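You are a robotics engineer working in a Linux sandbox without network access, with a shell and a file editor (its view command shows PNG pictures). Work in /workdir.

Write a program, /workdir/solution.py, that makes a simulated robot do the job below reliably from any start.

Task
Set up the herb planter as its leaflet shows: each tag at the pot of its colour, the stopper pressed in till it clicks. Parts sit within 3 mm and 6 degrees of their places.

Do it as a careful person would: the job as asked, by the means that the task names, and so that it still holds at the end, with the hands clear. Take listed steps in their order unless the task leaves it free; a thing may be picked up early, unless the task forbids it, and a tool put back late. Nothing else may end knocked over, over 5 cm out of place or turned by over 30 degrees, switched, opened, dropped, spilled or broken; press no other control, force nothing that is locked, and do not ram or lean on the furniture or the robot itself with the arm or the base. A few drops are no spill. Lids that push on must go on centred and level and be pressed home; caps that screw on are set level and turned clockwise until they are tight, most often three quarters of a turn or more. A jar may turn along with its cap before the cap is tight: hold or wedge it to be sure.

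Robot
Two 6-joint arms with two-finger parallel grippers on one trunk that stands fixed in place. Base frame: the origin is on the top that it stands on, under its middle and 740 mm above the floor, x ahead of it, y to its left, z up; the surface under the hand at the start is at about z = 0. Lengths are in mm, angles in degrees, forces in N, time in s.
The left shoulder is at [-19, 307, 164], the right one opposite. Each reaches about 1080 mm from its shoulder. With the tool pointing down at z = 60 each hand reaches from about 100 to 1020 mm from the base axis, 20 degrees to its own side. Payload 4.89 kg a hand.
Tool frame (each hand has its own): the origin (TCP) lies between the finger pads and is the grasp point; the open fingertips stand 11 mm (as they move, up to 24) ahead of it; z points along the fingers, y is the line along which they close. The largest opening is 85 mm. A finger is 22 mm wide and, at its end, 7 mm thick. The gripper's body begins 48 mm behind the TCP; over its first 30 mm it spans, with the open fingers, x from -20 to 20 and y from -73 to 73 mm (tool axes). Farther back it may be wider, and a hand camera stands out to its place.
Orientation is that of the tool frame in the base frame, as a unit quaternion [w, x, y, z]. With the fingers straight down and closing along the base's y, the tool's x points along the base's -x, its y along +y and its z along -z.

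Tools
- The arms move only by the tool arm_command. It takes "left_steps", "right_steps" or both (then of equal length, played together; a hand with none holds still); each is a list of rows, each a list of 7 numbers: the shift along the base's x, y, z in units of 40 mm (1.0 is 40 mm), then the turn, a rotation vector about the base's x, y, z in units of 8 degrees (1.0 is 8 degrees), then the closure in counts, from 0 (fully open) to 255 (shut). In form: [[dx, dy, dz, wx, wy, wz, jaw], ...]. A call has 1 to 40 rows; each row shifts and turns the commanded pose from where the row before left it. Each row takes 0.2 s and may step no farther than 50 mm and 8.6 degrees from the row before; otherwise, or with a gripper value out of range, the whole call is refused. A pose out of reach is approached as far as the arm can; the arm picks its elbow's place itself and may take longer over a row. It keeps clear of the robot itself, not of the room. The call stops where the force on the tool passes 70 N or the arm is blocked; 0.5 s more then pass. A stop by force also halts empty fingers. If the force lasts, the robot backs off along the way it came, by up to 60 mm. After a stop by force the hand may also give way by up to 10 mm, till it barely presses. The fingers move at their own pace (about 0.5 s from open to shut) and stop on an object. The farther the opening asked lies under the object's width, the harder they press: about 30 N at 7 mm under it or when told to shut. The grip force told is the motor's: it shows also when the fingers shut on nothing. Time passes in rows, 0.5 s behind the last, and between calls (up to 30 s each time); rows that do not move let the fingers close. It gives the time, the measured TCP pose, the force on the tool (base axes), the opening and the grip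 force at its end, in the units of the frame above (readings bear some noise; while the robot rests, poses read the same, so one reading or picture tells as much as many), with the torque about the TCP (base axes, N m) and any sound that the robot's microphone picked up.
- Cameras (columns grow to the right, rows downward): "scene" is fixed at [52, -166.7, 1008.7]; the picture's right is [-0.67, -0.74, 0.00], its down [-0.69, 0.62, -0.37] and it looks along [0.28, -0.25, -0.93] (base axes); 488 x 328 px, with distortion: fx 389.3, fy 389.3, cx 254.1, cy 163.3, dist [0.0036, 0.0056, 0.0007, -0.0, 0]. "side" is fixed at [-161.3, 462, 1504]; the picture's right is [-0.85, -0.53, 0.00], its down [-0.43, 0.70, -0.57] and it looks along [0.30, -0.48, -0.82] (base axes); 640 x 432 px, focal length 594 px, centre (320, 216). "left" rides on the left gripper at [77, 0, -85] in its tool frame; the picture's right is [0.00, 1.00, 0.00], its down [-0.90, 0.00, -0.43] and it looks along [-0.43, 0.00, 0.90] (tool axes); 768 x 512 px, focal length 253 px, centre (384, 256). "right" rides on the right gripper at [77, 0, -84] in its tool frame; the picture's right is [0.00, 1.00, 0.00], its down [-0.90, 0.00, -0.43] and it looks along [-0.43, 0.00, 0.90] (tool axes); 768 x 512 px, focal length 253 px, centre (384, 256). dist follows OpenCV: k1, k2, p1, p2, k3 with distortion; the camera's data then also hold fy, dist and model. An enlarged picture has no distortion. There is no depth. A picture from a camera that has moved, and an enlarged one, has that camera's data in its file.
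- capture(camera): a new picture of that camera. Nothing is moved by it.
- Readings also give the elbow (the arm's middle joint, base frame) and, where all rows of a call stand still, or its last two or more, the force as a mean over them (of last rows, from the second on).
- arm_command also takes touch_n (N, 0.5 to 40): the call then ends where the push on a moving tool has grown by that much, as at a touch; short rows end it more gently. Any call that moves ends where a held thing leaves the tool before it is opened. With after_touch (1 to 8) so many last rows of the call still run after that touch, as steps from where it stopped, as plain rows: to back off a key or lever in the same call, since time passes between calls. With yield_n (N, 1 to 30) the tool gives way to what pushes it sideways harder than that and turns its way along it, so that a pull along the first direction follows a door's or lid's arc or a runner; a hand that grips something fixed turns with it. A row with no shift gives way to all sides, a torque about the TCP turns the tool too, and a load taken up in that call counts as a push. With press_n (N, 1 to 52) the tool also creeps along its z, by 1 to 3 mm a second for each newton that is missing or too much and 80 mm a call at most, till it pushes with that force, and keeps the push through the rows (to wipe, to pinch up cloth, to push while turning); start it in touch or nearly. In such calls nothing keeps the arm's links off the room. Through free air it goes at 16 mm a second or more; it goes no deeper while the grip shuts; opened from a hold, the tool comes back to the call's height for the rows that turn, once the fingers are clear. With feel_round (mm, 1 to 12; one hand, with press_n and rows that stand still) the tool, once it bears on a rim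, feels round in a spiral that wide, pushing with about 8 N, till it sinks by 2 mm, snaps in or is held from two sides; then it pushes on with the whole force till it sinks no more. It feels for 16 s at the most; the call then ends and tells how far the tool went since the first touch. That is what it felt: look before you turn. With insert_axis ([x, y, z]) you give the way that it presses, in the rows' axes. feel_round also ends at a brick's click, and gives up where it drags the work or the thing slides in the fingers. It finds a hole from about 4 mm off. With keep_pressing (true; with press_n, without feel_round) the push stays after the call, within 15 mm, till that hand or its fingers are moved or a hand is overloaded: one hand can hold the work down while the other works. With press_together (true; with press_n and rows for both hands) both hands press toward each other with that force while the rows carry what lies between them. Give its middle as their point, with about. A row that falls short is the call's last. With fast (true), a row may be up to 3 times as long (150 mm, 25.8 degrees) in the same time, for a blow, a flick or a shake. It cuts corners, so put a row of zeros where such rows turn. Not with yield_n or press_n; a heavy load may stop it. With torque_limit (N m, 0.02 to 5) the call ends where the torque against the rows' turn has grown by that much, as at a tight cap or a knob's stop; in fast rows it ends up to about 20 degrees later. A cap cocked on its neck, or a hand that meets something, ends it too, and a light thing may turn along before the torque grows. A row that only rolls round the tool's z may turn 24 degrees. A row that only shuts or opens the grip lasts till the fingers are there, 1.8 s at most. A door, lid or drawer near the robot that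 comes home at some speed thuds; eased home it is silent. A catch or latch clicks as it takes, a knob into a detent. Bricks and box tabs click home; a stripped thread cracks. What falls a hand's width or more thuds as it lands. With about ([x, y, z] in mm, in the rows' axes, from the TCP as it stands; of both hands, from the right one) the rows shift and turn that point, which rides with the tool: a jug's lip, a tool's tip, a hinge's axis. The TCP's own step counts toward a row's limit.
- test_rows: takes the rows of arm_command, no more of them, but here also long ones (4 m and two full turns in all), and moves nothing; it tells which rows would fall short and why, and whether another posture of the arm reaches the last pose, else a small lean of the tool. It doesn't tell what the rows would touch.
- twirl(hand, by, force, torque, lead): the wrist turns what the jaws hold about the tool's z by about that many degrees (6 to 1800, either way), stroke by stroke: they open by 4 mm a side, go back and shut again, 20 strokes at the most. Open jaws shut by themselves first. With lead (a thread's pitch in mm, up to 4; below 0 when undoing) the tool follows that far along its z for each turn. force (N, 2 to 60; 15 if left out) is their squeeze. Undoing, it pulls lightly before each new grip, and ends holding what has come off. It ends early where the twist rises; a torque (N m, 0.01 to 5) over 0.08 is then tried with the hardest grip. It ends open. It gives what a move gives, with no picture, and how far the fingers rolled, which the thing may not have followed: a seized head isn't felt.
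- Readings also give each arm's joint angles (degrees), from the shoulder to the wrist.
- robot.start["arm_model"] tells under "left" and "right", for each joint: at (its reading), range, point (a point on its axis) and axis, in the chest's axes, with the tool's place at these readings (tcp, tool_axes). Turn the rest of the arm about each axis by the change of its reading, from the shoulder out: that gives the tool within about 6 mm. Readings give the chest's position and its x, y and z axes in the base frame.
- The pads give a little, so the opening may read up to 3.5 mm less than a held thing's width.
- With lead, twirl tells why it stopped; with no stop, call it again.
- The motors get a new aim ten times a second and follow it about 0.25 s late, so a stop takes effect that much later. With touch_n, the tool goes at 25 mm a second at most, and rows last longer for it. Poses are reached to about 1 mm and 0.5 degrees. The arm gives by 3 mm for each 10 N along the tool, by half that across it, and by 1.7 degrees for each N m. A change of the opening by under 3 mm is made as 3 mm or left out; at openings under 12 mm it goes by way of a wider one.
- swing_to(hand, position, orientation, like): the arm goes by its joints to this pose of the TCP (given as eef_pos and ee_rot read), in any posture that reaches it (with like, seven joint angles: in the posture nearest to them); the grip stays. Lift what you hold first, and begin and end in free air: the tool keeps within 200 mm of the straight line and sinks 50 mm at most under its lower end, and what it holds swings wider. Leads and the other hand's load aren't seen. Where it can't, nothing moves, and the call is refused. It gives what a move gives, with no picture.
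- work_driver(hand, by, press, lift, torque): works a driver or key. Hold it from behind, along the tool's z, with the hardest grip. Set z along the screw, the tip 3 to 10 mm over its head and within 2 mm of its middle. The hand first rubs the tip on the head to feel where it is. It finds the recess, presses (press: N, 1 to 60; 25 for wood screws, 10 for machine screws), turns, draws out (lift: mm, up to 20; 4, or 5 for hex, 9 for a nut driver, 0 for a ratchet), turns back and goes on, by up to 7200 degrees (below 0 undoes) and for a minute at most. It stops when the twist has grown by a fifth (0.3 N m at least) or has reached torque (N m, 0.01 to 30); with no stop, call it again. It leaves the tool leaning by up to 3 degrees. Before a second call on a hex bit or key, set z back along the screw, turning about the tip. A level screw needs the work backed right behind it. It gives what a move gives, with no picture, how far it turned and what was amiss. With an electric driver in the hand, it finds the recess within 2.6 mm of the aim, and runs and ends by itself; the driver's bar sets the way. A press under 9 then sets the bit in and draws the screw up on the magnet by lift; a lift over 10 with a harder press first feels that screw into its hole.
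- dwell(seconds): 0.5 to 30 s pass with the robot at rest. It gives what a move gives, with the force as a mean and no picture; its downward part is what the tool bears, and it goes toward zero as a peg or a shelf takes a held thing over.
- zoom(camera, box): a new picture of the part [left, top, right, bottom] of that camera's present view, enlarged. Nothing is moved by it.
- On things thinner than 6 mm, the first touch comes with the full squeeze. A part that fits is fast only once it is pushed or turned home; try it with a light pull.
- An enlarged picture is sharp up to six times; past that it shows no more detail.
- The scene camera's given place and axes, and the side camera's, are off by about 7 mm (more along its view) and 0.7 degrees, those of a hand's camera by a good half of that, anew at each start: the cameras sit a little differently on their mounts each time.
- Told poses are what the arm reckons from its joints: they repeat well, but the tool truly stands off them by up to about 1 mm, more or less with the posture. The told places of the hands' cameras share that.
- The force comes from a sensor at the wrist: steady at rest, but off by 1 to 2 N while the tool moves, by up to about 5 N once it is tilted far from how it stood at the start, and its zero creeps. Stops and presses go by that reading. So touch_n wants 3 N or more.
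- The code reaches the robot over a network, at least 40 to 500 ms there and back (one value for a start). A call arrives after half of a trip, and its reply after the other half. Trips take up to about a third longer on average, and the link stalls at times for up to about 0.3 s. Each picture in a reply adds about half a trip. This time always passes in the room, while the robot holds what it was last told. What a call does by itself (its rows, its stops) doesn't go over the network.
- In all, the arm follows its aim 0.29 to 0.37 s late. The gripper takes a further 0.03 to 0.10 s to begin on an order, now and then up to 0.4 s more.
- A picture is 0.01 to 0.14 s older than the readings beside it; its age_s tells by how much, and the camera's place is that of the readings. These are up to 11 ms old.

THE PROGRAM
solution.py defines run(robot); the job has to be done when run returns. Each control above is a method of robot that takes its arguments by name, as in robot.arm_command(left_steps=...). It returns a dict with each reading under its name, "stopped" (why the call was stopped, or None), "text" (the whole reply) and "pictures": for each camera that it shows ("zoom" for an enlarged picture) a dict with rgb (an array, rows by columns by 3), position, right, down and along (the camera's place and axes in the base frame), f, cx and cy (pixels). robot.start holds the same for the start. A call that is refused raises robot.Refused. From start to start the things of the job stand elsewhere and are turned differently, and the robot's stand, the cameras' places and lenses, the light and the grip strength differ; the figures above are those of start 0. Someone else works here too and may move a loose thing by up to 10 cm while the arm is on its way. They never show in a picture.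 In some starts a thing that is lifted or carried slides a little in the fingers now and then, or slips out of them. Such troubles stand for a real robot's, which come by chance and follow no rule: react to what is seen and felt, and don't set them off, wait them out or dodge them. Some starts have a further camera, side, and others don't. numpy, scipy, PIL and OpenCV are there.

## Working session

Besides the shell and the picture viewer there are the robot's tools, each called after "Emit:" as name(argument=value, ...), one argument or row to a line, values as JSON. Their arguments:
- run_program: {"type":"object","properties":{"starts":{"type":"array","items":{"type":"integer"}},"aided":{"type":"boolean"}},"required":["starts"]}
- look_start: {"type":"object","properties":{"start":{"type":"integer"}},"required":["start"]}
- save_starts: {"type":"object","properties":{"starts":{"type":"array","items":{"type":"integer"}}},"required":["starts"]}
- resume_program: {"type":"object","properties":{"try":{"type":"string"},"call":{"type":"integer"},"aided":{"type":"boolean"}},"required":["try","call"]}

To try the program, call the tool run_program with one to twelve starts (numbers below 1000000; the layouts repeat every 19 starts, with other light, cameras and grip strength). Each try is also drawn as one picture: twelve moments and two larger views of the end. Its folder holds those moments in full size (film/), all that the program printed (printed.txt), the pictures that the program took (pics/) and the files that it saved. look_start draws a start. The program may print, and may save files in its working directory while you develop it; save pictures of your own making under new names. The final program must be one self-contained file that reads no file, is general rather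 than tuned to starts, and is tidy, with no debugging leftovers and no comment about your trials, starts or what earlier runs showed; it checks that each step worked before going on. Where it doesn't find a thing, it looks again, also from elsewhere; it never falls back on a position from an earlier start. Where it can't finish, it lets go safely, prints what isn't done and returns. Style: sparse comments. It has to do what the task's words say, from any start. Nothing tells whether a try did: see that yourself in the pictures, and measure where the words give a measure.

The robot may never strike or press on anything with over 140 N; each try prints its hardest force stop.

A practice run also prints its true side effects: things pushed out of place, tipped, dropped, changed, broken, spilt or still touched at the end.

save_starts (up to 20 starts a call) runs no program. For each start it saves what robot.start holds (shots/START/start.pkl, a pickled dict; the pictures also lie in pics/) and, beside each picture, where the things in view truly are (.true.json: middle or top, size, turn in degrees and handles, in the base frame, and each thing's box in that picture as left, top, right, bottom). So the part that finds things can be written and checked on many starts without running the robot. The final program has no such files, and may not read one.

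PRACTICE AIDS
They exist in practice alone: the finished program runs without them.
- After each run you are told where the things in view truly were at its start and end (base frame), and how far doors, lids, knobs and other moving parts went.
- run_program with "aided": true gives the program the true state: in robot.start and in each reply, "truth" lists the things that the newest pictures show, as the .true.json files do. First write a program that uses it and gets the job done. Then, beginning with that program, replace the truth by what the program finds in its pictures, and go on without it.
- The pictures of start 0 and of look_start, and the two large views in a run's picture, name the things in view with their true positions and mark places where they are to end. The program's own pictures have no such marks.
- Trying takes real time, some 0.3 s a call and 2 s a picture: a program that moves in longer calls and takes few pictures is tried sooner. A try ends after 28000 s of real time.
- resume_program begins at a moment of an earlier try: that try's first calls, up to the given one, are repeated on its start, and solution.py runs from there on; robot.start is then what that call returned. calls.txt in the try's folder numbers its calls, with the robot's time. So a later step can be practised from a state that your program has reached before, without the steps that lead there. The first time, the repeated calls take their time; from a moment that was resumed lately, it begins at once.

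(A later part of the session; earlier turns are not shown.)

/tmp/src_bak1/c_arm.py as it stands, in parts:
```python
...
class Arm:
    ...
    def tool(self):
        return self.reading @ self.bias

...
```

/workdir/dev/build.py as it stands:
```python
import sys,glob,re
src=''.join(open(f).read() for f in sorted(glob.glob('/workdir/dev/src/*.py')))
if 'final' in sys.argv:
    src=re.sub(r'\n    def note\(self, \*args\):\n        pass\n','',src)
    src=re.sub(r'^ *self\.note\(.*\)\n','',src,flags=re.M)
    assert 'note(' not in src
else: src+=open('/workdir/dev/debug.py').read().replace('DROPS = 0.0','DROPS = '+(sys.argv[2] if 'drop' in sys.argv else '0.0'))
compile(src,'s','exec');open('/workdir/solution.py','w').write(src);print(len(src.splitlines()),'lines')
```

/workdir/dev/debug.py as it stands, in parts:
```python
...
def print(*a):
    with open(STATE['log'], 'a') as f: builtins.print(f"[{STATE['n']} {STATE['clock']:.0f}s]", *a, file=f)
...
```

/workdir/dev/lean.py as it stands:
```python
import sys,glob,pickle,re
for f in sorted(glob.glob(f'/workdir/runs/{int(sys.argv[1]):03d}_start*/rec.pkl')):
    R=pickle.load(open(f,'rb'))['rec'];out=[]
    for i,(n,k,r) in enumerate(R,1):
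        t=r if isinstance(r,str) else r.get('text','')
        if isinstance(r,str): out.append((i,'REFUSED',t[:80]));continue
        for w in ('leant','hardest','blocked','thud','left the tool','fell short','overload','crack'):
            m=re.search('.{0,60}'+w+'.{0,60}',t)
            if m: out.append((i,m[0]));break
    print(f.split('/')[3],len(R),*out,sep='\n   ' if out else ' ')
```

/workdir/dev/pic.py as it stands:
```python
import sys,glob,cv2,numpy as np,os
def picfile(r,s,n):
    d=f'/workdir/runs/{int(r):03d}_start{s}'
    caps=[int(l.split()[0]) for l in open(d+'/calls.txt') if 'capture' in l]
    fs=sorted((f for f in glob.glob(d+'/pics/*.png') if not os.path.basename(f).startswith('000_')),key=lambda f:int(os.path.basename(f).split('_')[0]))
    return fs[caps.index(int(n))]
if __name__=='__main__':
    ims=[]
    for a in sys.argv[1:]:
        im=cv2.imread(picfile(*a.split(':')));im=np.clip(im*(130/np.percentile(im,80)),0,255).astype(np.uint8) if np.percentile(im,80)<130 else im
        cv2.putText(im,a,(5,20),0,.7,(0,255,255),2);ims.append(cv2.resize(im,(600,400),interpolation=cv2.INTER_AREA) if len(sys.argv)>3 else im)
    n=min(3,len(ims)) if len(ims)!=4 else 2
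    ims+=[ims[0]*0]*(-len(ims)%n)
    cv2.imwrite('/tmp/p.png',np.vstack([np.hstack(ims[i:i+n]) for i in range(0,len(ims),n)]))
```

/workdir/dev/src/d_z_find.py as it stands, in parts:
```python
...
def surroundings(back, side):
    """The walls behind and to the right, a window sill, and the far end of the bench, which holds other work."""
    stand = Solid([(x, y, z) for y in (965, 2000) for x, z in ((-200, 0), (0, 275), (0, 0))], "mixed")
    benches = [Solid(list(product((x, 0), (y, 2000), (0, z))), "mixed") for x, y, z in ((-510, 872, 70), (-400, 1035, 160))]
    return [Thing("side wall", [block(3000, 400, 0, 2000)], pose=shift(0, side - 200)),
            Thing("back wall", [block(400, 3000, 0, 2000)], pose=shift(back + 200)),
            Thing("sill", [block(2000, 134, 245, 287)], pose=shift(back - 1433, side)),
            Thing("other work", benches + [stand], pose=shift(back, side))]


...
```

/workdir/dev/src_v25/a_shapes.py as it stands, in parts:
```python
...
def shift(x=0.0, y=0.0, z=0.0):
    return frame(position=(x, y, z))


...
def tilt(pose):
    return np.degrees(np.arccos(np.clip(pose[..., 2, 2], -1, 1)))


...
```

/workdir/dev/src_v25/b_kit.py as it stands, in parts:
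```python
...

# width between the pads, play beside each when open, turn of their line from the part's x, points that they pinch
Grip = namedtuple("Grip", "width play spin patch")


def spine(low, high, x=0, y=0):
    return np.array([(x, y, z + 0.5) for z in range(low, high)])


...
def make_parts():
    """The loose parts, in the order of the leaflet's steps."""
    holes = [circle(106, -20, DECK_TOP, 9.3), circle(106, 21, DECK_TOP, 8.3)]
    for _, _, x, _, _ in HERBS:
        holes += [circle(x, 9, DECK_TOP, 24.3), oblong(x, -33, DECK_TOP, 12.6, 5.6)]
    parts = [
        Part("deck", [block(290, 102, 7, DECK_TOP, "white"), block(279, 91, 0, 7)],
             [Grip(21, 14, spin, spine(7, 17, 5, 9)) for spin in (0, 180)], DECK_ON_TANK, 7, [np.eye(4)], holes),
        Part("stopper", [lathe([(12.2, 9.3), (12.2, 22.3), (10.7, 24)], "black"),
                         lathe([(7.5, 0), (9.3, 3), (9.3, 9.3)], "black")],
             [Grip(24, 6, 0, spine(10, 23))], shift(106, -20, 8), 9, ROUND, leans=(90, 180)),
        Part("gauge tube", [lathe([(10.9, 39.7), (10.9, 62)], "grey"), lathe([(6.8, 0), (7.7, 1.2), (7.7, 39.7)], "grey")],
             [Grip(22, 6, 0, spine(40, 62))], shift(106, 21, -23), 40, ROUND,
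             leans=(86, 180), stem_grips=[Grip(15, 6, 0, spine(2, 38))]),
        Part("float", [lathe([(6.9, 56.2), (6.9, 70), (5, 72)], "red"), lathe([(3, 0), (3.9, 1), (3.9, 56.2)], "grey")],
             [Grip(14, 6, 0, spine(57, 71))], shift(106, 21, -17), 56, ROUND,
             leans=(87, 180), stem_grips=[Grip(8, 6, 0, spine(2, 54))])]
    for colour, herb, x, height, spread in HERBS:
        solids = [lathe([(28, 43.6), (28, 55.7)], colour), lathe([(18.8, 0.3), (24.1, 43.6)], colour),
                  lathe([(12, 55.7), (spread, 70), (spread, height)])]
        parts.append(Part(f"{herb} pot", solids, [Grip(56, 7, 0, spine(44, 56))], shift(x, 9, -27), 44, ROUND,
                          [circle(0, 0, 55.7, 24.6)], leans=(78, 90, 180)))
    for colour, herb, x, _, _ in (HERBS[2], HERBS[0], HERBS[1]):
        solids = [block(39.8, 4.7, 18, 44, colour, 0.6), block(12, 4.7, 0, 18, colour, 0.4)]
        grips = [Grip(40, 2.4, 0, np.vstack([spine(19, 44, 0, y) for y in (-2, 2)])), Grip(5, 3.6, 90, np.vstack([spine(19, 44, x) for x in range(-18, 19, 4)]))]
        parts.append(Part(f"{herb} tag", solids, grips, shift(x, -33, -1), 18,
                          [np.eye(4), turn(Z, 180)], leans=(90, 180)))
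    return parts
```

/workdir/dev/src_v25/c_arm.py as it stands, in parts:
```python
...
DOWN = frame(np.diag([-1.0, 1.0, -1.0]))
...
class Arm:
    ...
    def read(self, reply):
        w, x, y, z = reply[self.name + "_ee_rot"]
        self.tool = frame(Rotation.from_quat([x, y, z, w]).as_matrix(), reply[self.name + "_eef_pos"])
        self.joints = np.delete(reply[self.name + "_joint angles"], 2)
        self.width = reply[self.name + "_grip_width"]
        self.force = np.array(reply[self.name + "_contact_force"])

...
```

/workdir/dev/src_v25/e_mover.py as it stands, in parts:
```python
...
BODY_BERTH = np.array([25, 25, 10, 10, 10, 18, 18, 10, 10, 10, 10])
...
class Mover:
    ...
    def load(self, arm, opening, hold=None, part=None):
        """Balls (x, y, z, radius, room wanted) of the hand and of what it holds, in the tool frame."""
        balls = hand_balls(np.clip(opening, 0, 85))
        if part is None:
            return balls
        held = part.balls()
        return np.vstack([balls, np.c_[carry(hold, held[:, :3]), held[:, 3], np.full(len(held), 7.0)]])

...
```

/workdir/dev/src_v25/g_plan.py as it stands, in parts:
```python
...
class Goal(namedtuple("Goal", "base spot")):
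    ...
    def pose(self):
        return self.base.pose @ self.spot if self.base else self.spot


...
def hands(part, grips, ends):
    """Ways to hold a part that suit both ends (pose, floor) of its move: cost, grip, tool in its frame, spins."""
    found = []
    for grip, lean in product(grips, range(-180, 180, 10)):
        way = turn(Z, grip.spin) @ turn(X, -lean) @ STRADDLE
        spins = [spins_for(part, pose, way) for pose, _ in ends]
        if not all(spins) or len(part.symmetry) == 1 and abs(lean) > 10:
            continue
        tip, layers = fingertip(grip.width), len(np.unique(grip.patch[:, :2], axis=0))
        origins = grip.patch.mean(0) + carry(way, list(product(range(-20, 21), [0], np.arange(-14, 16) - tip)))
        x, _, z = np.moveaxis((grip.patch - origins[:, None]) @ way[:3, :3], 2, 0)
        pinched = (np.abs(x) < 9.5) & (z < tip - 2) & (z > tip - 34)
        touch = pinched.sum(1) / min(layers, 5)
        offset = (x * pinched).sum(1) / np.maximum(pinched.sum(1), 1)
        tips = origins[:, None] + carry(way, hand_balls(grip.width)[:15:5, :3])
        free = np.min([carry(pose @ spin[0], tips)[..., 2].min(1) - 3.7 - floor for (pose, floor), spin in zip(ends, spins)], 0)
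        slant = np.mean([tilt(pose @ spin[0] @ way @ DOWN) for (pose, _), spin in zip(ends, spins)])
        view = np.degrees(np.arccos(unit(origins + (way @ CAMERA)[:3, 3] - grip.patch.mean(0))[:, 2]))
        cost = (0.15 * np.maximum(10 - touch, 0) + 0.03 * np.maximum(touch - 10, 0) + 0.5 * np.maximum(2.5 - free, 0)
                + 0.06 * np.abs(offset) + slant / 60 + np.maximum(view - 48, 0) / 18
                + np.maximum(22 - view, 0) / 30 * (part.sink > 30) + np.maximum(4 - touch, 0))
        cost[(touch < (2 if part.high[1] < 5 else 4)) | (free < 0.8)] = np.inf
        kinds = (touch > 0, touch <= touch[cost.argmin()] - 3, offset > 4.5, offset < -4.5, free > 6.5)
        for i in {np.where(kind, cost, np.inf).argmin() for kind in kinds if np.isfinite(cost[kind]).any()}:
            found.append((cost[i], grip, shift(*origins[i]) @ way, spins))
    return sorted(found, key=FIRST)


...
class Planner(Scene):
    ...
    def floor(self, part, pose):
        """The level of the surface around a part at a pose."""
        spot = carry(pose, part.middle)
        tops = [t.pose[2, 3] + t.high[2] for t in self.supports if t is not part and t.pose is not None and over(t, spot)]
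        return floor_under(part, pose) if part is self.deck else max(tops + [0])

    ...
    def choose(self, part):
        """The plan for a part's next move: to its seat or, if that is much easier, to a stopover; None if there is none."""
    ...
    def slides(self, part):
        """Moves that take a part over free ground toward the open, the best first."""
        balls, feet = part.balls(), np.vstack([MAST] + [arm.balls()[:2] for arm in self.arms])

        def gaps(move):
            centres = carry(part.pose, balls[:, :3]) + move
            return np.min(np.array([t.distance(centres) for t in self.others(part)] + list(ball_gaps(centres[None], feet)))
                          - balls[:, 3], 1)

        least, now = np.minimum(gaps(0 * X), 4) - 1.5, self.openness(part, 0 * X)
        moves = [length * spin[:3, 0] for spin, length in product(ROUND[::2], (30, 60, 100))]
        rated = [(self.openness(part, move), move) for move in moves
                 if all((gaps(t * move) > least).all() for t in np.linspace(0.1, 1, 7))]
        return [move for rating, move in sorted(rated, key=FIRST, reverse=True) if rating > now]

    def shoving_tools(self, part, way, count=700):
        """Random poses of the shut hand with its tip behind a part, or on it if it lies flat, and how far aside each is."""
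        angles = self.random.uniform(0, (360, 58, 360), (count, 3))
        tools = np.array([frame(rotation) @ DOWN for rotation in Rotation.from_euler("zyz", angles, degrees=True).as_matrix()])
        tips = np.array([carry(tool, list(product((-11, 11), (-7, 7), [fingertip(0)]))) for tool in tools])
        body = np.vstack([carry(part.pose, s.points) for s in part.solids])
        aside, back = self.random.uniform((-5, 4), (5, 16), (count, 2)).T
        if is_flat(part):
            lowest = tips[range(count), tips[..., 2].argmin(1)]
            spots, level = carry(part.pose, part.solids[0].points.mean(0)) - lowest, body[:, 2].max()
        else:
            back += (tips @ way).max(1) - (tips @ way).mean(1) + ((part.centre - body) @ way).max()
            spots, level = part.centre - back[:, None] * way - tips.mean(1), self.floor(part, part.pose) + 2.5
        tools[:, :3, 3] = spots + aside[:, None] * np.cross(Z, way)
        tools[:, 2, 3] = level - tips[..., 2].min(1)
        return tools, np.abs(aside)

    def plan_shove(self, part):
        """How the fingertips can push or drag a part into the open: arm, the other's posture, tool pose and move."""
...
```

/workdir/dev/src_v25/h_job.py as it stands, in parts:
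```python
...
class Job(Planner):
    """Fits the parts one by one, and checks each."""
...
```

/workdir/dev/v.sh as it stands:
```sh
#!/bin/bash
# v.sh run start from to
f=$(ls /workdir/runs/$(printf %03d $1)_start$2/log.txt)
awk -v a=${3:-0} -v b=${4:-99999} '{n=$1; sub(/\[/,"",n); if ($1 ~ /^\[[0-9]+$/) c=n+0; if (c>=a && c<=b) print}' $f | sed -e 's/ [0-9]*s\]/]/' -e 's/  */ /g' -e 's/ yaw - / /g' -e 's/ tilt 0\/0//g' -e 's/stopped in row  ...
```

```bash
cd /workdir && python - <<'E'
import re
def sub(f,a,b,n=1):
    s=open('dev/src/'+f).read(); assert s.count(a)>=1,(f,a); assert n==0 or s.count(a)==n,(f,a,s.count(a)); open('dev/src/'+f,'w').write(s.replace(a,b))
sub('d_z_find.py','(-510, 872, 70)','(-510, 930, 70)')
for f in ('tdiag','tdrop','tplan'):
    s=open(f'dev/{f}.py').read()
    s=re.sub(r"J\.things\+=\[Thing\('wall'.*\n","J.things+=surroundings(tx+312,ty-438)\n",s); open(f'dev/{f}.py','w').write(s)
# stem grips keep off the head
sub('b_kit.py','''# width between the pads, play beside each when open, turn of their line from the part's x, points that they pinch
Grip = namedtuple("Grip", "width play spin patch")
''','''# width between the pads, play beside each when open, turn of their line from the part's x,
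# points that they may pinch, and points of a thicker piece that they must miss
Grip = namedtuple("Grip", "width play spin patch bulge", defaults=[np.zeros((0, 3))])
''')
sub('b_kit.py','Grip(15, 6, 0, spine(2, 38))','Grip(15, 6, 0, spine(2, 38), spine(37, 62))')
sub('b_kit.py','Grip(8, 6, 0, spine(2, 54))','Grip(8, 6, 0, spine(2, 54), spine(54, 72))')
sub('g_plan.py','''        cost[(touch < (2 if part.high[1] < 5 else 4)) | (free < 0.8)] = np.inf
''','''        x, _, z = np.moveaxis((grip.bulge - origins[:, None]) @ way[:3, :3], 2, 0)
        fouled = ((np.abs(x) < 12 + part.high[1] * abs(way[1, 0])) & (z < tip + part.high[1])).any(1)
        cost[(touch < (2 if part.high[1] < 5 else 4)) | (free < 0.8) | fouled] = np.inf
''')
sub('g_plan.py','''            back += (tips @ way).max(1) - (tips @ way).mean(1) + ((part.centre - body) @ way).max()
            spots, level = part.centre - back[:, None] * way - tips.mean(1), self.floor(part, part.pose) + 2.5
''','''            floor = self.floor(part, part.pose)
            rise = np.maximum(self.random.uniform(-0.4, 0.7, count), 0) * (body[:, 2].max() - floor) * (tilt(part.pose) > 45)
            back += (tips @ way).max(1) - (tips @ way).mean(1) + ((part.centre - body) @ way).max()
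            spots, level = part.centre - back[:, None] * way - tips.mean(1), floor + 2.5 + rise
''')
sub('g_plan.py','''(30, 60, 100))]''','''(40, 70, 100))]''')
E
cat dev/tplan.py | head -30; OMP_NUM_THREADS=1 timeout 550 python dev/tplan.py 2>&1 | tail -22
```

```text
exec(open('/workdir/dev/plib.py').read())
from multiprocessing import Pool
from mock import Mock
np.set_printoptions(suppress=True,precision=1,linewidth=170)
def one(s):
    M=Mock(s,globals());J=Job(M);T={NAMES[t['name']]:t for t in M.T if t['name'] in NAMES}
    T.update({k:v for k,v in load(s+19 if s else 38)['log'][-1]['truth'].items() if k not in T})
    for t in J.things:
        t.pose=tpose(T[t.name],t)
    tx,ty,_=J.tank.centre
    J.things+=surroundings(tx+312,ty-438)
    J.arms[0].calibrated=True;out=[]
    for p in J.parts:
        t0=time.time()
        try:
            P=J.choose(p)
            if not P: raise Trouble()
            if P.goal.base not in (J.deck,J.tank): out.append('STAGE '+str(P.goal.base and P.goal.base.name))
            h=turn(Z,-P.grip.spin)@P.hand;lean=np.degrees(np.arctan2(-h[1,2],-h[2,2]))
            out.append(f"{P.arm.name[0]}{[np.allclose(P.park,k) for k in J.parks(J.other(P.arm))].index(True)} {P.cost:.1f} {lean:.0f}{'F'*(P.grip.spin==90)}v{np.degrees(np.arccos(unit((P.hand@CAMERA)[:3,3]-P.grip.patch.mean(0))[2])):.0f}"+(f' t{time.time()-t0:.0f}' if time.time()-t0>5 else ''))
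        except Trouble as e: out.append('FAIL')
        p.pose=J.seat(p);p.fitted=True
        if P: P.arm.calibrated=True
    print(s,'|'.join(out),flush=True)
Pool(2).map(one,[int(a) for a in sys.argv[1:]] or range(19),1)
0 r0 1.4 -10v26|r0 1.9 -40v1|r0 1.0 20v55|r0 0.7 -0v37|r0 1.0 -0v37|r0 1.0 -0v37|r0 1.6 -10v28|r0 2.3 10v46|r0 1.6 10v46|r0 0.7 -0v36
1 r0 1.4 -10v26|r0 6.1 -20v14 t5|r0 0.8 -20v17|r0 1.1 10v46|r0 1.1 -0v37|r0 1.1 -0v37|r0 1.2 -0v37|r0 1.2 10v46|r0 1.9 -40v4|l0 4.5 -30Fv1
2 r0 1.5 -10v26|l0 4.1 -30v9|r0 1.9 -60v22|l0 0.8 -10v26|r0 1.1 -0v37|r0 1.0 -0v37|r0 1.1 -0v37|l0 0.7 -0v36|l0 1.4 -0v36|l0 3.1 -30Fv1
3 l0 2.1 -0v36|l0 2.5 -40v1|r0 0.2 -0v36|l0 0.8 -10v26|r0 1.6 10v47|r0 1.1 -0v37|r0 1.1 -0v37|l0 0.9 -0v36|l0 1.2 -0v36|l0 3.1 -30Fv1
4 r0 2.5 10v45|r0 4.0 -50v11|r0 0.3 -10v26|r0 1.0 -10v26|r0 1.1 -0v37|r0 1.1 -0v37|r0 1.2 -0v37|r0 1.6 10v45|r0 1.9 -40v3|l0 4.3 -30Fv1
5 r0 1.8 -10v26|l0 2.9 -30v9|l0 0.1 -0v36|l0 0.8 -10v26|r0 1.0 -0v37|r0 1.0 -0v37|r0 1.2 -0v37|l0 0.9 -0v36|l0 1.2 -0v36|l0 3.1 -30Fv1
6 r0 1.2 -0v36|r0 1.9 -50v11|r0 0.7 -20v17|r0 1.4 -20v16|r0 1.1 -0v37|r0 1.0 -0v37|r0 1.1 -0v37|l0 2.1 -0v36|l0 1.5 -0v36|l0 3.1 -30Fv1
7 l0 2.2 -0v36|STAGE None|r0 10.5 -80v45 t5|l0 1.1 -30v7|r0 1.3 -20v16|r0 1.1 -0v37|l0 1.1 -0v37|r0 1.2 -0v37|r0 0.9 -0v36|r0 1.9 10v46|r0 3.1 -30Fv1
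8 l0 2.1 -0v36|r0 1.9 -30v7|l0 0.9 10v47|l0 1.3 -20v16|r0 1.0 -0v37|l0 1.0 -0v37|r0 1.1 -0v37|l0 1.0 -0v36|r0 4.6 -60Fv30|STAGE holder|l0 3.9 20Fv52
9 r0 1.1 -0v36|r0 2.1 -50v11|r0 1.4 -60v22|r0 1.6 -20v16|r0 1.1 -0v37|r0 1.0 -0v37|r1 2.2 -0v37|l0 2.0 -0v36|l0 0.9 -0v36|l0 0.5 -0v36
10 r0 1.3 -0v36|r0 2.0 -50v11|r0 1.3 -30v7|r0 1.3 -20v16|r0 1.0 -0v37|r0 1.0 -0v37|r0 1.1 -0v37|l0 1.9 -0v36|l0 1.2 -0v36|l0 3.1 -30Fv1
11 r0 0.9 -0v36|l0 2.2 -10v26|l0 0.5 10v45|l0 0.6 -0v37|l0 1.0 -0v37|r0 1.0 -0v37|r0 1.2 -0v37|l0 0.8 -0v36|l0 1.8 -0v35|l0 1.7 -40v3
12 l0 1.9 -0v36|l0 2.1 -40v1|r0 0.3 -10v26|l0 0.8 -10v26|r0 1.0 -0v37|l0 1.0 -0v37|r0 1.2 -0v37|l0 0.9 -0v36|l0 1.7 -0v35|l0 3.1 -30Fv1
13 r0 0.9 -0v36|r0 2.5 -60v21|r0 1.3 -60v22|r0 1.5 -20v16|r0 1.1 -0v37|r0 1.1 -0v37|r0 1.6 10v47|l0 1.7 -0v36|l0 1.3 -0v36|l0 1.1 10v46
14 l0 3.1 10v47|r0 5.0 -50v11|l0 1.5 -50v13|r0 1.3 -20v16|r0 1.1 -0v37|r0 1.1 -0v37|r0 1.2 -0v37|l0 1.1 -10v26|r0 5.2 -0v38|l0 3.1 -30Fv1
15 r0 0.9 -0v36|l0 2.8 -30v9|l0 0.2 -0v36|l0 0.6 -0v37|r0 1.0 -0v37|r0 1.0 -0v37|r0 1.2 -0v37|l0 1.3 -20v17|l0 1.2 -0v36|l0 0.9 -0v36
16 r0 0.9 -0v36|l0 2.7 10v45|l0 1.5 -60v22|l0 0.6 -0v37|l0 1.1 -0v37|l0 1.1 -0v37|r0 1.1 -0v37|l0 1.5 -0v35|l0 1.2 -0v36|l0 1.1 -0v36
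17 r0 1.1 -0v36|STAGE None|l0 7.0 -80v45|l0 0.4 -10v26|l0 0.9 -10v26|l0 1.1 -0v37|r0 1.0 -0v37|l0 1.7 10v47|l0 1.0 -0v36|l0 1.2 -0v36|l0 3.1 -30Fv1
18 l0 2.1 -0v36|STAGE None|r0 9.7 -120v81 t6|l0 0.3 10v45|r0 0.6 -0v37|r0 1.1 -0v37|r0 1.0 -0v37|r0 1.2 -0v37|r0 1.9 10v45|r0 1.2 -10v26|r0 3.5 -0v36
```

```bash
cd /workdir && python - <<'E'
def sub(f,a,b,n=1):
    s=open('dev/src/'+f).read(); assert s.count(a)>=1,(f,a); assert n==0 or s.count(a)==n,(f,a,s.count(a)); open('dev/src/'+f,'w').write(s.replace(a,b))
sub('g_plan.py','''((part.centre - body) @ way).max()
''','''((part.centre - body) @ way).max() - rise / 6
''')
E
cat > /tmp/t1.py <<'E'
import sys;A=sys.argv[1:];__name__='x'
exec(open('/workdir/dev/tdrop.py').read())
import pickle
def fromsnap(run,start,n):
    d=f'/workdir/runs/{run:03d}_start{start}'
    class R: pass
    R.start=pickle.load(open(d+'/rec.pkl','rb'))['start'];J=Job(R)
    s=[s for s in pickle.load(open(d+'/snaps.pkl','rb')) if s['views'][0]['n']>=n][0]
    by={t.name:t for t in J.things};W={}
    for nm,p,f in s['things']:
        if nm in by: by[nm].pose,by[nm].fitted=p,f
        else: W[nm]=p
    J.things+=surroundings(W['back wall'][0,3]-200,W['side wall'][1,3]+200)
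    for a,m in zip(J.arms,s['arms']): a.calibrated=True;a.tool,a.joints,a.width=m['tool'],m['joints'],m['width']
    return J,by[s['part']]
for a in A:
    J,p=fromsnap(*map(int,a.split(':')));print(a,p.name,p.centre,tilt(p.pose))
    for step in range(4):
        P=J.choose(p)
        if P: print(P.arm.name,P.cost,P.grip.width,P.hand[:3,3],P.goal.base and P.goal.base.name);break
        try: arm,park,tool,move=J.plan_shove(p)
        except Trouble as e: print(e);break
        print('shove',arm.name,move,tilt(tool@DOWN),tool[:3,3]);p.pose=shift(*move*.8)@p.pose
E
cp /tmp/t1.py dev/tsnap.py; OMP_NUM_THREADS=1 python dev/tsnap.py 25:72:365 25:72:112 25:73:101
```

```text
25:72:365 chive pot [426. 117.  28.] 89.9938640889336
shove right [-70.   0.   0.] 33.73168710246604 [451. 120.  69.]
left 2.3535391840951068 56 [  0. -11.  65.] deck
25:72:112 float [ 449. -311.    6.] 86.99951781039427
left 9.188354526997363 8 [  0. -21.  42.] None
25:73:101 gauge tube [ 145. -447.   10.] 86.0012462185368
no hand gets at the gauge tube
```

```bash
cd /workdir && cat > /tmp/t2.py <<'E'
import sys;sys.argv=sys.argv[:1]
exec(open('/workdir/dev/tsnap.py').read())
J,p=fromsnap(25,73,101);print(p.pose[:3,2],p.centre)
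S=J.slides(p);print(len(S),[m[:2] for m in S[:8]])
for b in (25,12,0):
    BODY_BERTH[:2]=b
    P=J.choose(p);print(b,P and (P.arm.name,P.cost))
    try: arm,park,tool,move=J.plan_shove(p);print('shove',arm.name,move,tilt(tool@DOWN),tool[:3,3])
    except Trouble as e: print(e)
E
OMP_NUM_THREADS=1 python /tmp/t2.py; grep -h "fell short\|keeps clear\|robot itself" runs/*/log.txt | sed -e 's/^\[[0-9]* [0-9]*s\]//' | cut -c1-200 | sort | uniq -c | sort -rn | head
```

```text
[-1. -1.  0.] [ 145. -447.   10.]
15 [array([94., 34.]), array([77., 64.]), array([50., 87.]), array([66., 24.]), array([54., 45.]), array([100.,   0.]), array([70.,  0.]), array([35., 61.])]
25 None
no hand gets at the gauge tube
12 None
no hand gets at the gauge tube
0 None
shove left [35. 61.  0.] 49.73174914076601 [ 142. -478.   40.]
      3  No view with the right hand: the right hand fell short: None
      3  Fitting the stopper: the left hand fell short: None
      2  Fitting the stopper: the right hand fell short: None
      1  Fitting the basil pot: the right hand fell short: None
```

```bash
cd /workdir && python dev/build.py drop 0.5
```

```text
1901 lines
```

Emit:
run_program(
  starts=[72,75,78,79,80,81,82,83],
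  aided=true,
)

```text
start 72: the program ran to its end; ended at 643 s after 171 calls; force stops 0; side effects: none; picture: runs/026_start72/film.png
truly, at the start (base frame, mm): planter deck middle [208.0, -114.0, 9.0], turned -81.0 degrees; orange basil pot middle [368.0, 165.0, 46.0], turned 12.0 degrees; orange basil tag middle [331.0, -369.0, 27.0], turned -90.0 degrees; blue chive pot middle [373.0, 79.0, 57.0], turned -180.0 degrees; blue chive tag middle [332.0, -424.0, 27.0], turned -90.0 degrees; yellow thyme pot middle [247.0, 155.0, 44.0], turned 73.0 degrees; yellow thyme tag middle [331.0, -314.0, 27.0], turned -90.0 degrees; gauge tube middle [255.0, -366.0, 31.0], turned -55.0 degrees; gauge float middle [393.0, -369.0, 41.0], turned -90.0 degrees; filler stopper middle [324.0, -486.0, 12.0], turned 76.0 degrees; herb planter leaflet middle [559.0, -59.0, 133.0], turned -86.0 degrees; planter tank middle [383.0, -110.0, 34.0], turned -90.0 degrees; planter parts holder middle [363.0, -369.0, 12.0], turned -90.0 degrees; return spring middle [378.0, 353.0, 40.0], turned -90.0 degrees
truly, at the end (base frame, mm): planter deck middle [383.0, -110.0, 70.0], turned -90.0 degrees; orange basil pot middle [368.0, 165.0, 46.0], turned 12.0 degrees; orange basil tag middle [331.0, -369.0, 27.0], turned -90.0 degrees; blue chive pot middle [373.0, 79.0, 57.0], turned -180.0 degrees; blue chive tag middle [332.0, -424.0, 27.0], turned -90.0 degrees; yellow thyme pot middle [247.0, 155.0, 44.0], turned 73.0 degrees; yellow thyme tag middle [331.0, -314.0, 27.0], turned -90.0 degrees; gauge tube middle [405.0, -217.0, 69.0], turned -46.0 degrees; gauge float middle [460.0, -275.0, 6.0], turned -19.0 degrees; filler stopper middle [363.0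, -216.0, 81.0], turned 6.0 degrees
[99 245s] Fitting the float: what the hand held has slipped out
[109 266s] Fitting the float: no hand gets at the float
[115 303s] Fitting the float: no hand gets at the float
[121 338s] Fitting the float: no hand gets at the float
[127 376s] Fitting the float: no hand gets at the float
[133 412s] Fitting the float: no hand gets at the float
[139 448s] Fitting the float: no hand gets at the float
[145 483s] Fitting the float: no hand gets at the float

start 75: the program ran to its end; ended at 993 s after 427 calls; force stops 0; side effects: none; picture: runs/026_start75/film.png
truly, at the start (base frame, mm): planter deck middle [197.0, -203.0, 9.0], turned 120.0 degrees; orange basil pot middle [354.0, 111.0, 46.0], turned 97.0 degrees; orange basil tag middle [297.0, -523.0, 27.0], turned -82.0 degrees; blue chive pot middle [418.0, -38.0, 57.0], turned -3.0 degrees; blue chive tag middle [305.0, -578.0, 27.0], turned -82.0 degrees; yellow thyme pot middle [316.0, 19.0, 44.0], turned -23.0 degrees; yellow thyme tag middle [289.0, -469.0, 27.0], turned -82.0 degrees; gauge tube middle [195.0, -396.0, 31.0], turned 105.0 degrees; gauge float middle [358.0, -514.0, 41.0], turned -82.0 degrees; filler stopper middle [350.0, -626.0, 13.0], turned 2.0 degrees; herb planter leaflet middle [629.0, -203.0, 133.0], turned -93.0 degrees; planter tank middle [433.0, -260.0, 34.0], turned -90.0 degrees; planter parts holder middle [328.0, -519.0, 12.0], turned -82.0 degrees; return spring middle [428.0, 203.0, 40.0], turned -90.0 degrees; return spring middle [428.0, 257.0, 40.0], turned -90.0 degrees; post cap middle [333.0, 225.0, 10.0], turned -90.0 degrees
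truly, at the end (base frame, mm): planter deck middle [433.0, -260.0, 70.0], turned -90.0 degrees; orange basil pot middle [442.0, -159.0, 80.0], turned -132.0 degrees; orange basil tag middle [400.0, -160.0, 82.0], turned 91.0 degrees; blue chive pot middle [443.0, -230.0, 91.0], turned -22.0 degrees; blue chive tag middle [401.0, -231.0, 82.0], turned -90.0 degrees; yellow thyme pot middle [443.0, -301.0, 78.0], turned -41.0 degrees; yellow thyme tag middle [400.0, -300.0, 82.0], turned 90.0 degrees; gauge tube middle [455.0, -366.0, 69.0], turned 120.0 degrees; gauge float middle [455.0, -366.0, 80.0], turned 175.0 degrees; filler stopper middle [414.0, -366.0, 81.0], turned 174.0 degrees
[59 190s] Fitting the stopper: what the hand held has slipped out
[126 340s] Fitting the gauge tube: what the hand held has slipped out
[169 445s] Fitting the float: what the hand held has slipped out
[233 581s] Fitting the basil pot: what the hand held has slipped out
[283 689s] Fitting the thyme pot: things do not stand as they did
[319 775s] Fitting the thyme tag: the fingers did not get around the thyme tag
[337 823s] Fitting the thyme tag: what the hand held has slipped out
[376 898s] Fitting the basil tag: what the hand held has slipped out

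start 78: the program ran to its end; ended at 1014 s after 271 calls; force stops 0; side effects: none; picture: runs/026_start78/film.png
truly, at the start (base frame, mm): planter deck middle [191.0, -173.0, 9.0], turned 132.0 degrees; orange basil pot middle [369.0, 183.0, 46.0], turned -82.0 degrees; orange basil tag middle [297.0, -419.0, 27.0], turned -98.0 degrees; blue chive pot middle [421.0, 76.0, 57.0], turned -152.0 degrees; blue chive tag middle [289.0, -473.0, 27.0], turned -98.0 degrees; yellow thyme pot middle [332.0, 59.0, 44.0], turned 177.0 degrees; yellow thyme tag middle [304.0, -364.0, 27.0], turned -98.0 degrees; gauge tube middle [334.0, -550.0, 31.0], turned 55.0 degrees; gauge float middle [358.0, -427.0, 41.0], turned -98.0 degrees; filler stopper middle [396.0, -474.0, 12.0], turned -126.0 degrees; planter tank middle [433.0, -160.0, 34.0], turned -90.0 degrees; planter parts holder middle [328.0, -423.0, 12.0], turned -98.0 degrees; herb planter leaflet middle [616.0, -176.0, 133.0], turned -86.0 degrees; return spring middle [428.0, 303.0, 40.0], turned -90.0 degrees
truly, at the end (base frame, mm): planter deck middle [434.0, -160.0, 70.0], turned -90.0 degrees; orange basil pot middle [369.0, 183.0, 46.0], turned -82.0 degrees; orange basil tag middle [297.0, -419.0, 27.0], turned -98.0 degrees; blue chive pot middle [421.0, 76.0, 57.0], turned -152.0 degrees; blue chive tag middle [289.0, -473.0, 27.0], turned -98.0 degrees; yellow thyme pot middle [332.0, 59.0, 44.0], turned 177.0 degrees; yellow thyme tag middle [304.0, -364.0, 27.0], turned -98.0 degrees; gauge tube middle [455.0, -266.0, 69.0], turned 68.0 degrees; gauge float middle [439.0, -339.0, 6.0], turned -45.0 degrees; filler stopper middle [414.0, -266.0, 81.0], turned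 -56.0 degrees
[27 110s] Fitting the deck: what the hand held has slipped out
[100 298s] Fitting the gauge tube: what the hand held has slipped out
[178 533s] Fitting the float: what the hand held has slipped out
[210 628s] Fitting the float: no hand gets at the float
[216 664s] Fitting the float: no hand gets at the float
[222 702s] Fitting the float: no hand gets at the float
[228 735s] Fitting the float: no hand gets at the float
[234 774s] Fitting the float: no hand gets at the float

start 79: the program ran to its end; ended at 838 s after 358 calls; force stops 0; side effects: none; picture: runs/026_start79/film.png
truly, at the start (base frame, mm): planter deck middle [179.0, -168.0, 9.0], turned 63.0 degrees; orange basil pot middle [246.0, 220.0, 46.0], turned -2.0 degrees; orange basil tag middle [309.0, -422.0, 27.0], turned -93.0 degrees; blue chive pot middle [421.0, 113.0, 57.0], turned -13.0 degrees; blue chive tag middle [306.0, -477.0, 27.0], turned -93.0 degrees; yellow thyme pot middle [292.0, 104.0, 44.0], turned -19.0 degrees; yellow thyme tag middle [312.0, -367.0, 27.0], turned -93.0 degrees; gauge tube middle [324.0, -301.0, 31.0], turned -82.0 degrees; gauge float middle [371.0, -425.0, 41.0], turned -93.0 degrees; filler stopper middle [365.0, -553.0, 12.0], turned -64.0 degrees; planter parts holder middle [341.0, -423.0, 12.0], turned -93.0 degrees; planter tank middle [433.0, -160.0, 34.0], turned -90.0 degrees; herb planter leaflet middle [635.0, -145.0, 133.0], turned -89.0 degrees
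truly, at the end (base frame, mm): planter deck middle [433.0, -160.0, 70.0], turned -90.0 degrees; orange basil pot middle [442.0, -60.0, 80.0], turned -81.0 degrees; orange basil tag middle [400.0, -60.0, 82.0], turned -90.0 degrees; blue chive pot middle [441.0, -130.0, 91.0], turned -34.0 degrees; blue chive tag middle [400.0, -130.0, 82.0], turned 90.0 degrees; yellow thyme pot middle [442.0, -200.0, 78.0], turned 119.0 degrees; yellow thyme tag middle [400.0, -200.0, 82.0], turned 90.0 degrees; gauge tube middle [454.0, -265.0, 69.0], turned -73.0 degrees; gauge float middle [454.0, -265.0, 80.0], turned -23.0 degrees; filler stopper middle [413.0, -266.0, 81.0], turned -46.0 degrees
[58 181s] Fitting the stopper: what the hand held has slipped out
[164 408s] Fitting the chive pot: what the hand held has slipped out
[204 500s] Fitting the thyme pot: what the hand held has slipped out
[243 598s] Fitting the thyme tag: what the hand held has slipped out
[299 710s] Fitting the chive tag: what the hand held has slipped out
[358 838s] The planter is set up.

start 80: the program ran to its end; ended at 895 s after 331 calls; force stops 0; side effects: none; picture: runs/026_start80/film.png
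truly, at the start (base frame, mm): planter deck middle [131.0, -175.0, 9.0], turned -163.0 degrees; orange basil pot middle [349.0, 106.0, 46.0], turned -29.0 degrees; orange basil tag middle [337.0, -471.0, 27.0], turned -89.0 degrees; blue chive pot middle [502.0, 27.0, 57.0], turned -68.0 degrees; blue chive tag middle [339.0, -526.0, 27.0], turned -89.0 degrees; yellow thyme pot middle [225.0, 58.0, 44.0], turned 86.0 degrees; yellow thyme tag middle [336.0, -416.0, 27.0], turned -89.0 degrees; gauge tube middle [296.0, -333.0, 31.0], turned 32.0 degrees; gauge float middle [399.0, -470.0, 41.0], turned -89.0 degrees; filler stopper middle [326.0, -601.0, 12.0], turned -154.0 degrees; herb planter leaflet middle [565.0, -273.0, 133.0], turned -86.0 degrees; planter tank middle [383.0, -210.0, 34.0], turned -90.0 degrees; planter parts holder middle [369.0, -470.0, 12.0], turned -89.0 degrees
truly, at the end (base frame, mm): planter deck middle [384.0, -210.0, 70.0], turned -90.0 degrees; orange basil pot middle [392.0, -110.0, 80.0], turned 41.0 degrees; orange basil tag middle [351.0, -109.0, 82.0], turned 90.0 degrees; blue chive pot middle [393.0, -180.0, 91.0], turned -88.0 degrees; blue chive tag middle [351.0, -179.0, 82.0], turned 90.0 degrees; yellow thyme pot middle [393.0, -250.0, 78.0], turned 68.0 degrees; yellow thyme tag middle [351.0, -250.0, 82.0], turned -90.0 degrees; gauge tube middle [405.0, -315.0, 69.0], turned 38.0 degrees; gauge float middle [405.0, -316.0, 80.0], turned -89.0 degrees; filler stopper middle [364.0, -316.0, 81.0], turned -105.0 degrees
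[29 111s] Fitting the deck: what the hand held has slipped out
[141 402s] Fitting the basil pot: what the hand held has slipped out
[199 550s] Fitting the thyme pot: things do not stand as they did
[234 633s] Fitting the thyme tag: what the hand held has slipped out
[278 758s] Fitting the basil tag: what the hand held has slipped out
[331 895s] The planter is set up.

start 81: the program ran to its end; ended at 785 s after 323 calls; force stops 0; side effects: none; picture: runs/026_start81/film.png
truly, at the start (base frame, mm): planter deck middle [151.0, -162.0, 9.0], turned -161.0 degrees; orange basil pot middle [369.0, 144.0, 46.0], turned 79.0 degrees; orange basil tag middle [322.0, -420.0, 27.0], turned -88.0 degrees; blue chive pot middle [371.0, 54.0, 57.0], turned -1.0 degrees; blue chive tag middle [324.0, -475.0, 27.0], turned -88.0 degrees; yellow thyme pot middle [277.0, 124.0, 44.0], turned 103.0 degrees; yellow thyme tag middle [320.0, -365.0, 27.0], turned -88.0 degrees; gauge tube middle [236.0, -311.0, 31.0], turned 136.0 degrees; gauge float middle [384.0, -418.0, 41.0], turned -88.0 degrees; filler stopper middle [343.0, -532.0, 12.0], turned -136.0 degrees; herb planter leaflet middle [646.0, -131.0, 133.0], turned -90.0 degrees; planter parts holder middle [354.0, -419.0, 12.0], turned -88.0 degrees; planter tank middle [433.0, -160.0, 34.0], turned -90.0 degrees; return spring middle [428.0, 303.0, 40.0], turned -90.0 degrees; spring holder middle [428.0, 330.0, 16.0], turned -90.0 degrees; return spring middle [428.0, 357.0, 40.0], turned -90.0 degrees
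truly, at the end (base frame, mm): planter deck middle [433.0, -160.0, 70.0], turned -90.0 degrees; orange basil pot middle [442.0, -60.0, 80.0], turned 60.0 degrees; orange basil tag middle [400.0, -60.0, 82.0], turned -90.0 degrees; blue chive pot middle [442.0, -130.0, 91.0], turned -21.0 degrees; blue chive tag middle [400.0, -130.0, 82.0], turned 90.0 degrees; yellow thyme pot middle [443.0, -200.0, 78.0], turned 63.0 degrees; yellow thyme tag middle [401.0, -200.0, 82.0], turned -89.0 degrees; gauge tube middle [455.0, -266.0, 69.0], turned 156.0 degrees; gauge float middle [455.0, -265.0, 80.0], turned -18.0 degrees; filler stopper middle [414.0, -266.0, 81.0], turned 57.0 degrees
[57 176s] Fitting the stopper: the fingers did not get around the stopper
[73 216s] Fitting the stopper: what the hand held has slipped out
[252 611s] Fitting the basil tag: the fingers did not get around the basil tag
[270 659s] Fitting the basil tag: what the hand held has slipped out
[323 785s] The planter is set up.

start 82: the program ran to its end; ended at 1356 s after 504 calls; force stops 0; side effects: none; picture: runs/026_start82/film.png
truly, at the start (base frame, mm): planter deck middle [221.0, -162.0, 9.0], turned 38.0 degrees; orange basil pot middle [355.0, 186.0, 46.0], turned 122.0 degrees; orange basil tag middle [297.0, -415.0, 27.0], turned -98.0 degrees; blue chive pot middle [450.0, 70.0, 57.0], turned -132.0 degrees; blue chive tag middle [290.0, -469.0, 27.0], turned -98.0 degrees; yellow thyme pot middle [244.0, 65.0, 44.0], turned -124.0 degrees; yellow thyme tag middle [305.0, -361.0, 27.0], turned -98.0 degrees; gauge tube middle [516.0, -460.0, 31.0], turned 138.0 degrees; gauge float middle [359.0, -424.0, 41.0], turned -98.0 degrees; filler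 stopper middle [399.0, -541.0, 12.0], turned 84.0 degrees; herb planter leaflet middle [645.0, -62.0, 133.0], turned -91.0 degrees; planter tank middle [433.0, -160.0, 34.0], turned -90.0 degrees; planter parts holder middle [329.0, -419.0, 12.0], turned -98.0 degrees; return spring middle [428.0, 303.0, 40.0], turned -90.0 degrees
truly, at the end (base frame, mm): planter deck middle [433.0, -159.0, 70.0], turned -90.0 degrees; orange basil pot middle [443.0, -59.0, 80.0], turned 101.0 degrees; orange basil tag middle [401.0, -58.0, 82.0], turned -90.0 degrees; blue chive pot middle [442.0, -130.0, 91.0], turned -152.0 degrees; blue chive tag middle [401.0, -128.0, 82.0], turned 89.0 degrees; yellow thyme pot middle [442.0, -199.0, 78.0], turned -165.0 degrees; yellow thyme tag middle [400.0, -199.0, 82.0], turned -90.0 degrees; gauge tube middle [453.0, -265.0, 69.0], turned 110.0 degrees; gauge float middle [454.0, -265.0, 80.0], turned -28.0 degrees; filler stopper middle [412.0, -265.0, 81.0], turned 104.0 degrees
[27 100s] Fitting the deck: what the hand held has slipped out
[41 130s] Fitting the deck: things do not stand as they did
[88 252s] Fitting the stopper: what the hand held has slipped out
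[177 494s] Fitting the gauge tube: what the hand held has slipped out
[297 793s] Fitting the thyme tag: what the hand held has slipped out
[335 877s] Fitting the basil tag: the fingers did not get around the basil tag
[351 923s] Fitting the basil tag: the fingers did not get around the basil tag
[367 959s] Fitting the basil tag: the fingers did not get around the basil tag

start 83: the program ran to its end; ended at 142 s after 40 calls; force stops 0; side effects: none; picture: runs/026_start83/film.png
truly, at the start (base frame, mm): planter deck middle [207.0, -207.0, 9.0], turned 63.0 degrees; orange basil pot middle [306.0, 115.0, 46.0], turned -101.0 degrees; orange basil tag middle [397.0, -537.0, 27.0], turned -102.0 degrees; blue chive pot middle [564.0, 83.0, 57.0], turned 134.0 degrees; blue chive tag middle [385.0, -591.0, 27.0], turned -102.0 degrees; yellow thyme pot middle [268.0, 16.0, 44.0], turned -95.0 degrees; yellow thyme tag middle [408.0, -483.0, 27.0], turned -102.0 degrees; gauge tube middle [181.0, -480.0, 31.0], turned 77.0 degrees; gauge float middle [457.0, -550.0, 41.0], turned -102.0 degrees; filler stopper middle [504.0, -602.0, 12.0], turned 80.0 degrees; return spring middle [428.0, 203.0, 40.0], turned -90.0 degrees; return spring middle [428.0, 257.0, 40.0], turned -90.0 degrees; planter tank middle [433.0, -260.0, 34.0], turned -90.0 degrees; post cap middle [333.0, 225.0, 10.0], turned -90.0 degrees; spring holder middle [428.0, 230.0, 16.0], turned -90.0 degrees; palm grip middle [263.0, 240.0, 17.0], turned -90.0 degrees
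truly, at the end (base frame, mm): planter deck middle [207.0, -207.0, 9.0], turned 63.0 degrees; orange basil pot middle [306.0, 115.0, 46.0], turned -101.0 degrees; orange basil tag middle [397.0, -537.0, 27.0], turned -102.0 degrees; blue chive pot middle [564.0, 83.0, 57.0], turned 134.0 degrees; blue chive tag middle [385.0, -591.0, 27.0], turned -102.0 degrees; yellow thyme pot middle [268.0, 16.0, 44.0], turned -95.0 degrees; yellow thyme tag middle [408.0, -483.0, 27.0], turned -102.0 degrees; gauge tube middle [181.0, -480.0, 31.0], turned 77.0 degrees; gauge float middle [457.0, -550.0, 41.0], turned -102.0 degrees; filler stopper middle [504.0, -602.0, 12.0], turned 80.0 degrees
[39 136s] Giving up: the thyme tag was not found
[40 142s] Not fitted: deck, stopper, gauge tube, float, basil pot, chive pot, thyme pot, thyme tag, basil tag, chive tag
```

```bash
cd /workdir; dev/v.sh 26 83 | cut -c1-150 | head -80; python dev/lean.py 26 | grep -v thud | head -30; grep capture runs/026_start83/calls.txt | tr '\n' ' '
```

```text
[4] identify tank 0.50 [433. -257.8 34.5] | err [-0. 2.2 0.5] yaw 0.2 (old 0)
[4] identify leaflet 0.47 [636.5 -240.6 132.5] 
[11] identify deck 0.52 [204.8 -205. 8.5] | err [-2.2 2. -0.5] yaw -0.8
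[11] identify basil pot 0.60 [306. 117.4 45.9] | err [0. 2.4 -0.1]
[11] identify chive pot 0.48 [564.7 85.8 56.9] | err [0.7 2.8 -0.1]
[11] identify thyme pot 0.49 [267.9 17.8 43.9] | err [-0.1 1.8 -0.1]
[17] calibrated deck right [2.2 2.9 2.4 -0. -0.2 -0.4]
[17] identify thyme tag 0.12 [408.3 -481.5 27. ] | err [0.3 1.5 0. ] yaw 1.5
[17] identify basil tag 0.21 [397.2 -535.1 27. ] | err [0.2 1.9 0. ] yaw 1.7
[17] identify chive tag 0.37 [386.7 -589. 27. ] | err [1.7 2. -0. ] yaw 0.1
[17] identify holder 0.87 [428.9 -541.8 11.5] | err [0.9 2.2 -0.5] yaw 0.4
[17] identify stopper 0.48 [505. -598.9 12. ] | err [1. 3.1 -0. ] tilt 0/90
[17] identify gauge tube 0.50 [181.9 -478.5 31. ] | err [0.9 1.5 -0. ]
[17] identify float 0.42 [458.6 -547.8 41. ] | err [1.6 2.2 -0. ]
[19] identify thyme tag 0.00 None 
[21] identify thyme tag 0.14 [408.2 -481.6 27. ] | err [0.2 1.4 0. ] yaw 0.4
[23] identify thyme tag 0.11 [408. -482.1 27. ] | err [-0. 0.9 0. ] yaw 0.3
[25] identify thyme tag 0.11 [408.1 -480.8 27. ] | err [0.1 2.2 0. ] yaw -0.3
[27] identify thyme tag 0.00 None 
[29] identify thyme tag 0.00 None 
[31] identify thyme tag 0.07 [401.7 -489.7 27. ] | err [-6.3 -6.7 -0. ] yaw -11.6
[33] identify thyme tag 0.07 [401.7 -489.7 27. ] | err [-6.3 -6.7 -0. ] yaw -11.6
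[36] identify thyme tag 0.07 [402.2 -489.3 27. ] | err [-5.8 -6.3 0. ] yaw -12.5
[39] identify thyme tag 0.00 None 
[39] Giving up: the thyme tag was not found
[40] Not fitted: deck, stopper, gauge tube, float, basil pot, chive pot, thyme pot, thyme tag, basil tag, chive tag
[40] cpu 56
026_start72
   171
026_start75
   427
026_start78
   271
026_start79
   358
026_start80
   331
026_start81
   323
026_start82
   504
026_start83 40
3 5.8 s capture 4 6.2 s capture 7 15.0 s capture 9 20.4 s capture 11 23.9 s capture 13 38.3 s capture 15 41.4 s capture 17 44.9 s capture 19 78.8 s capture 21 82.4 s capture 23 87.8 s capture 25 93.5 s capture 27 98.9 s capture 29 103.0 s capture 31 107.8 s capture 33 113.2 s capture 36 125.5 s capture 39 136.4 s capture 
```

```bash
cd /workdir && python dev/pic.py 26:83:9 26:83:19 26:83:23 26:83:13
```

```text
(no output)
```

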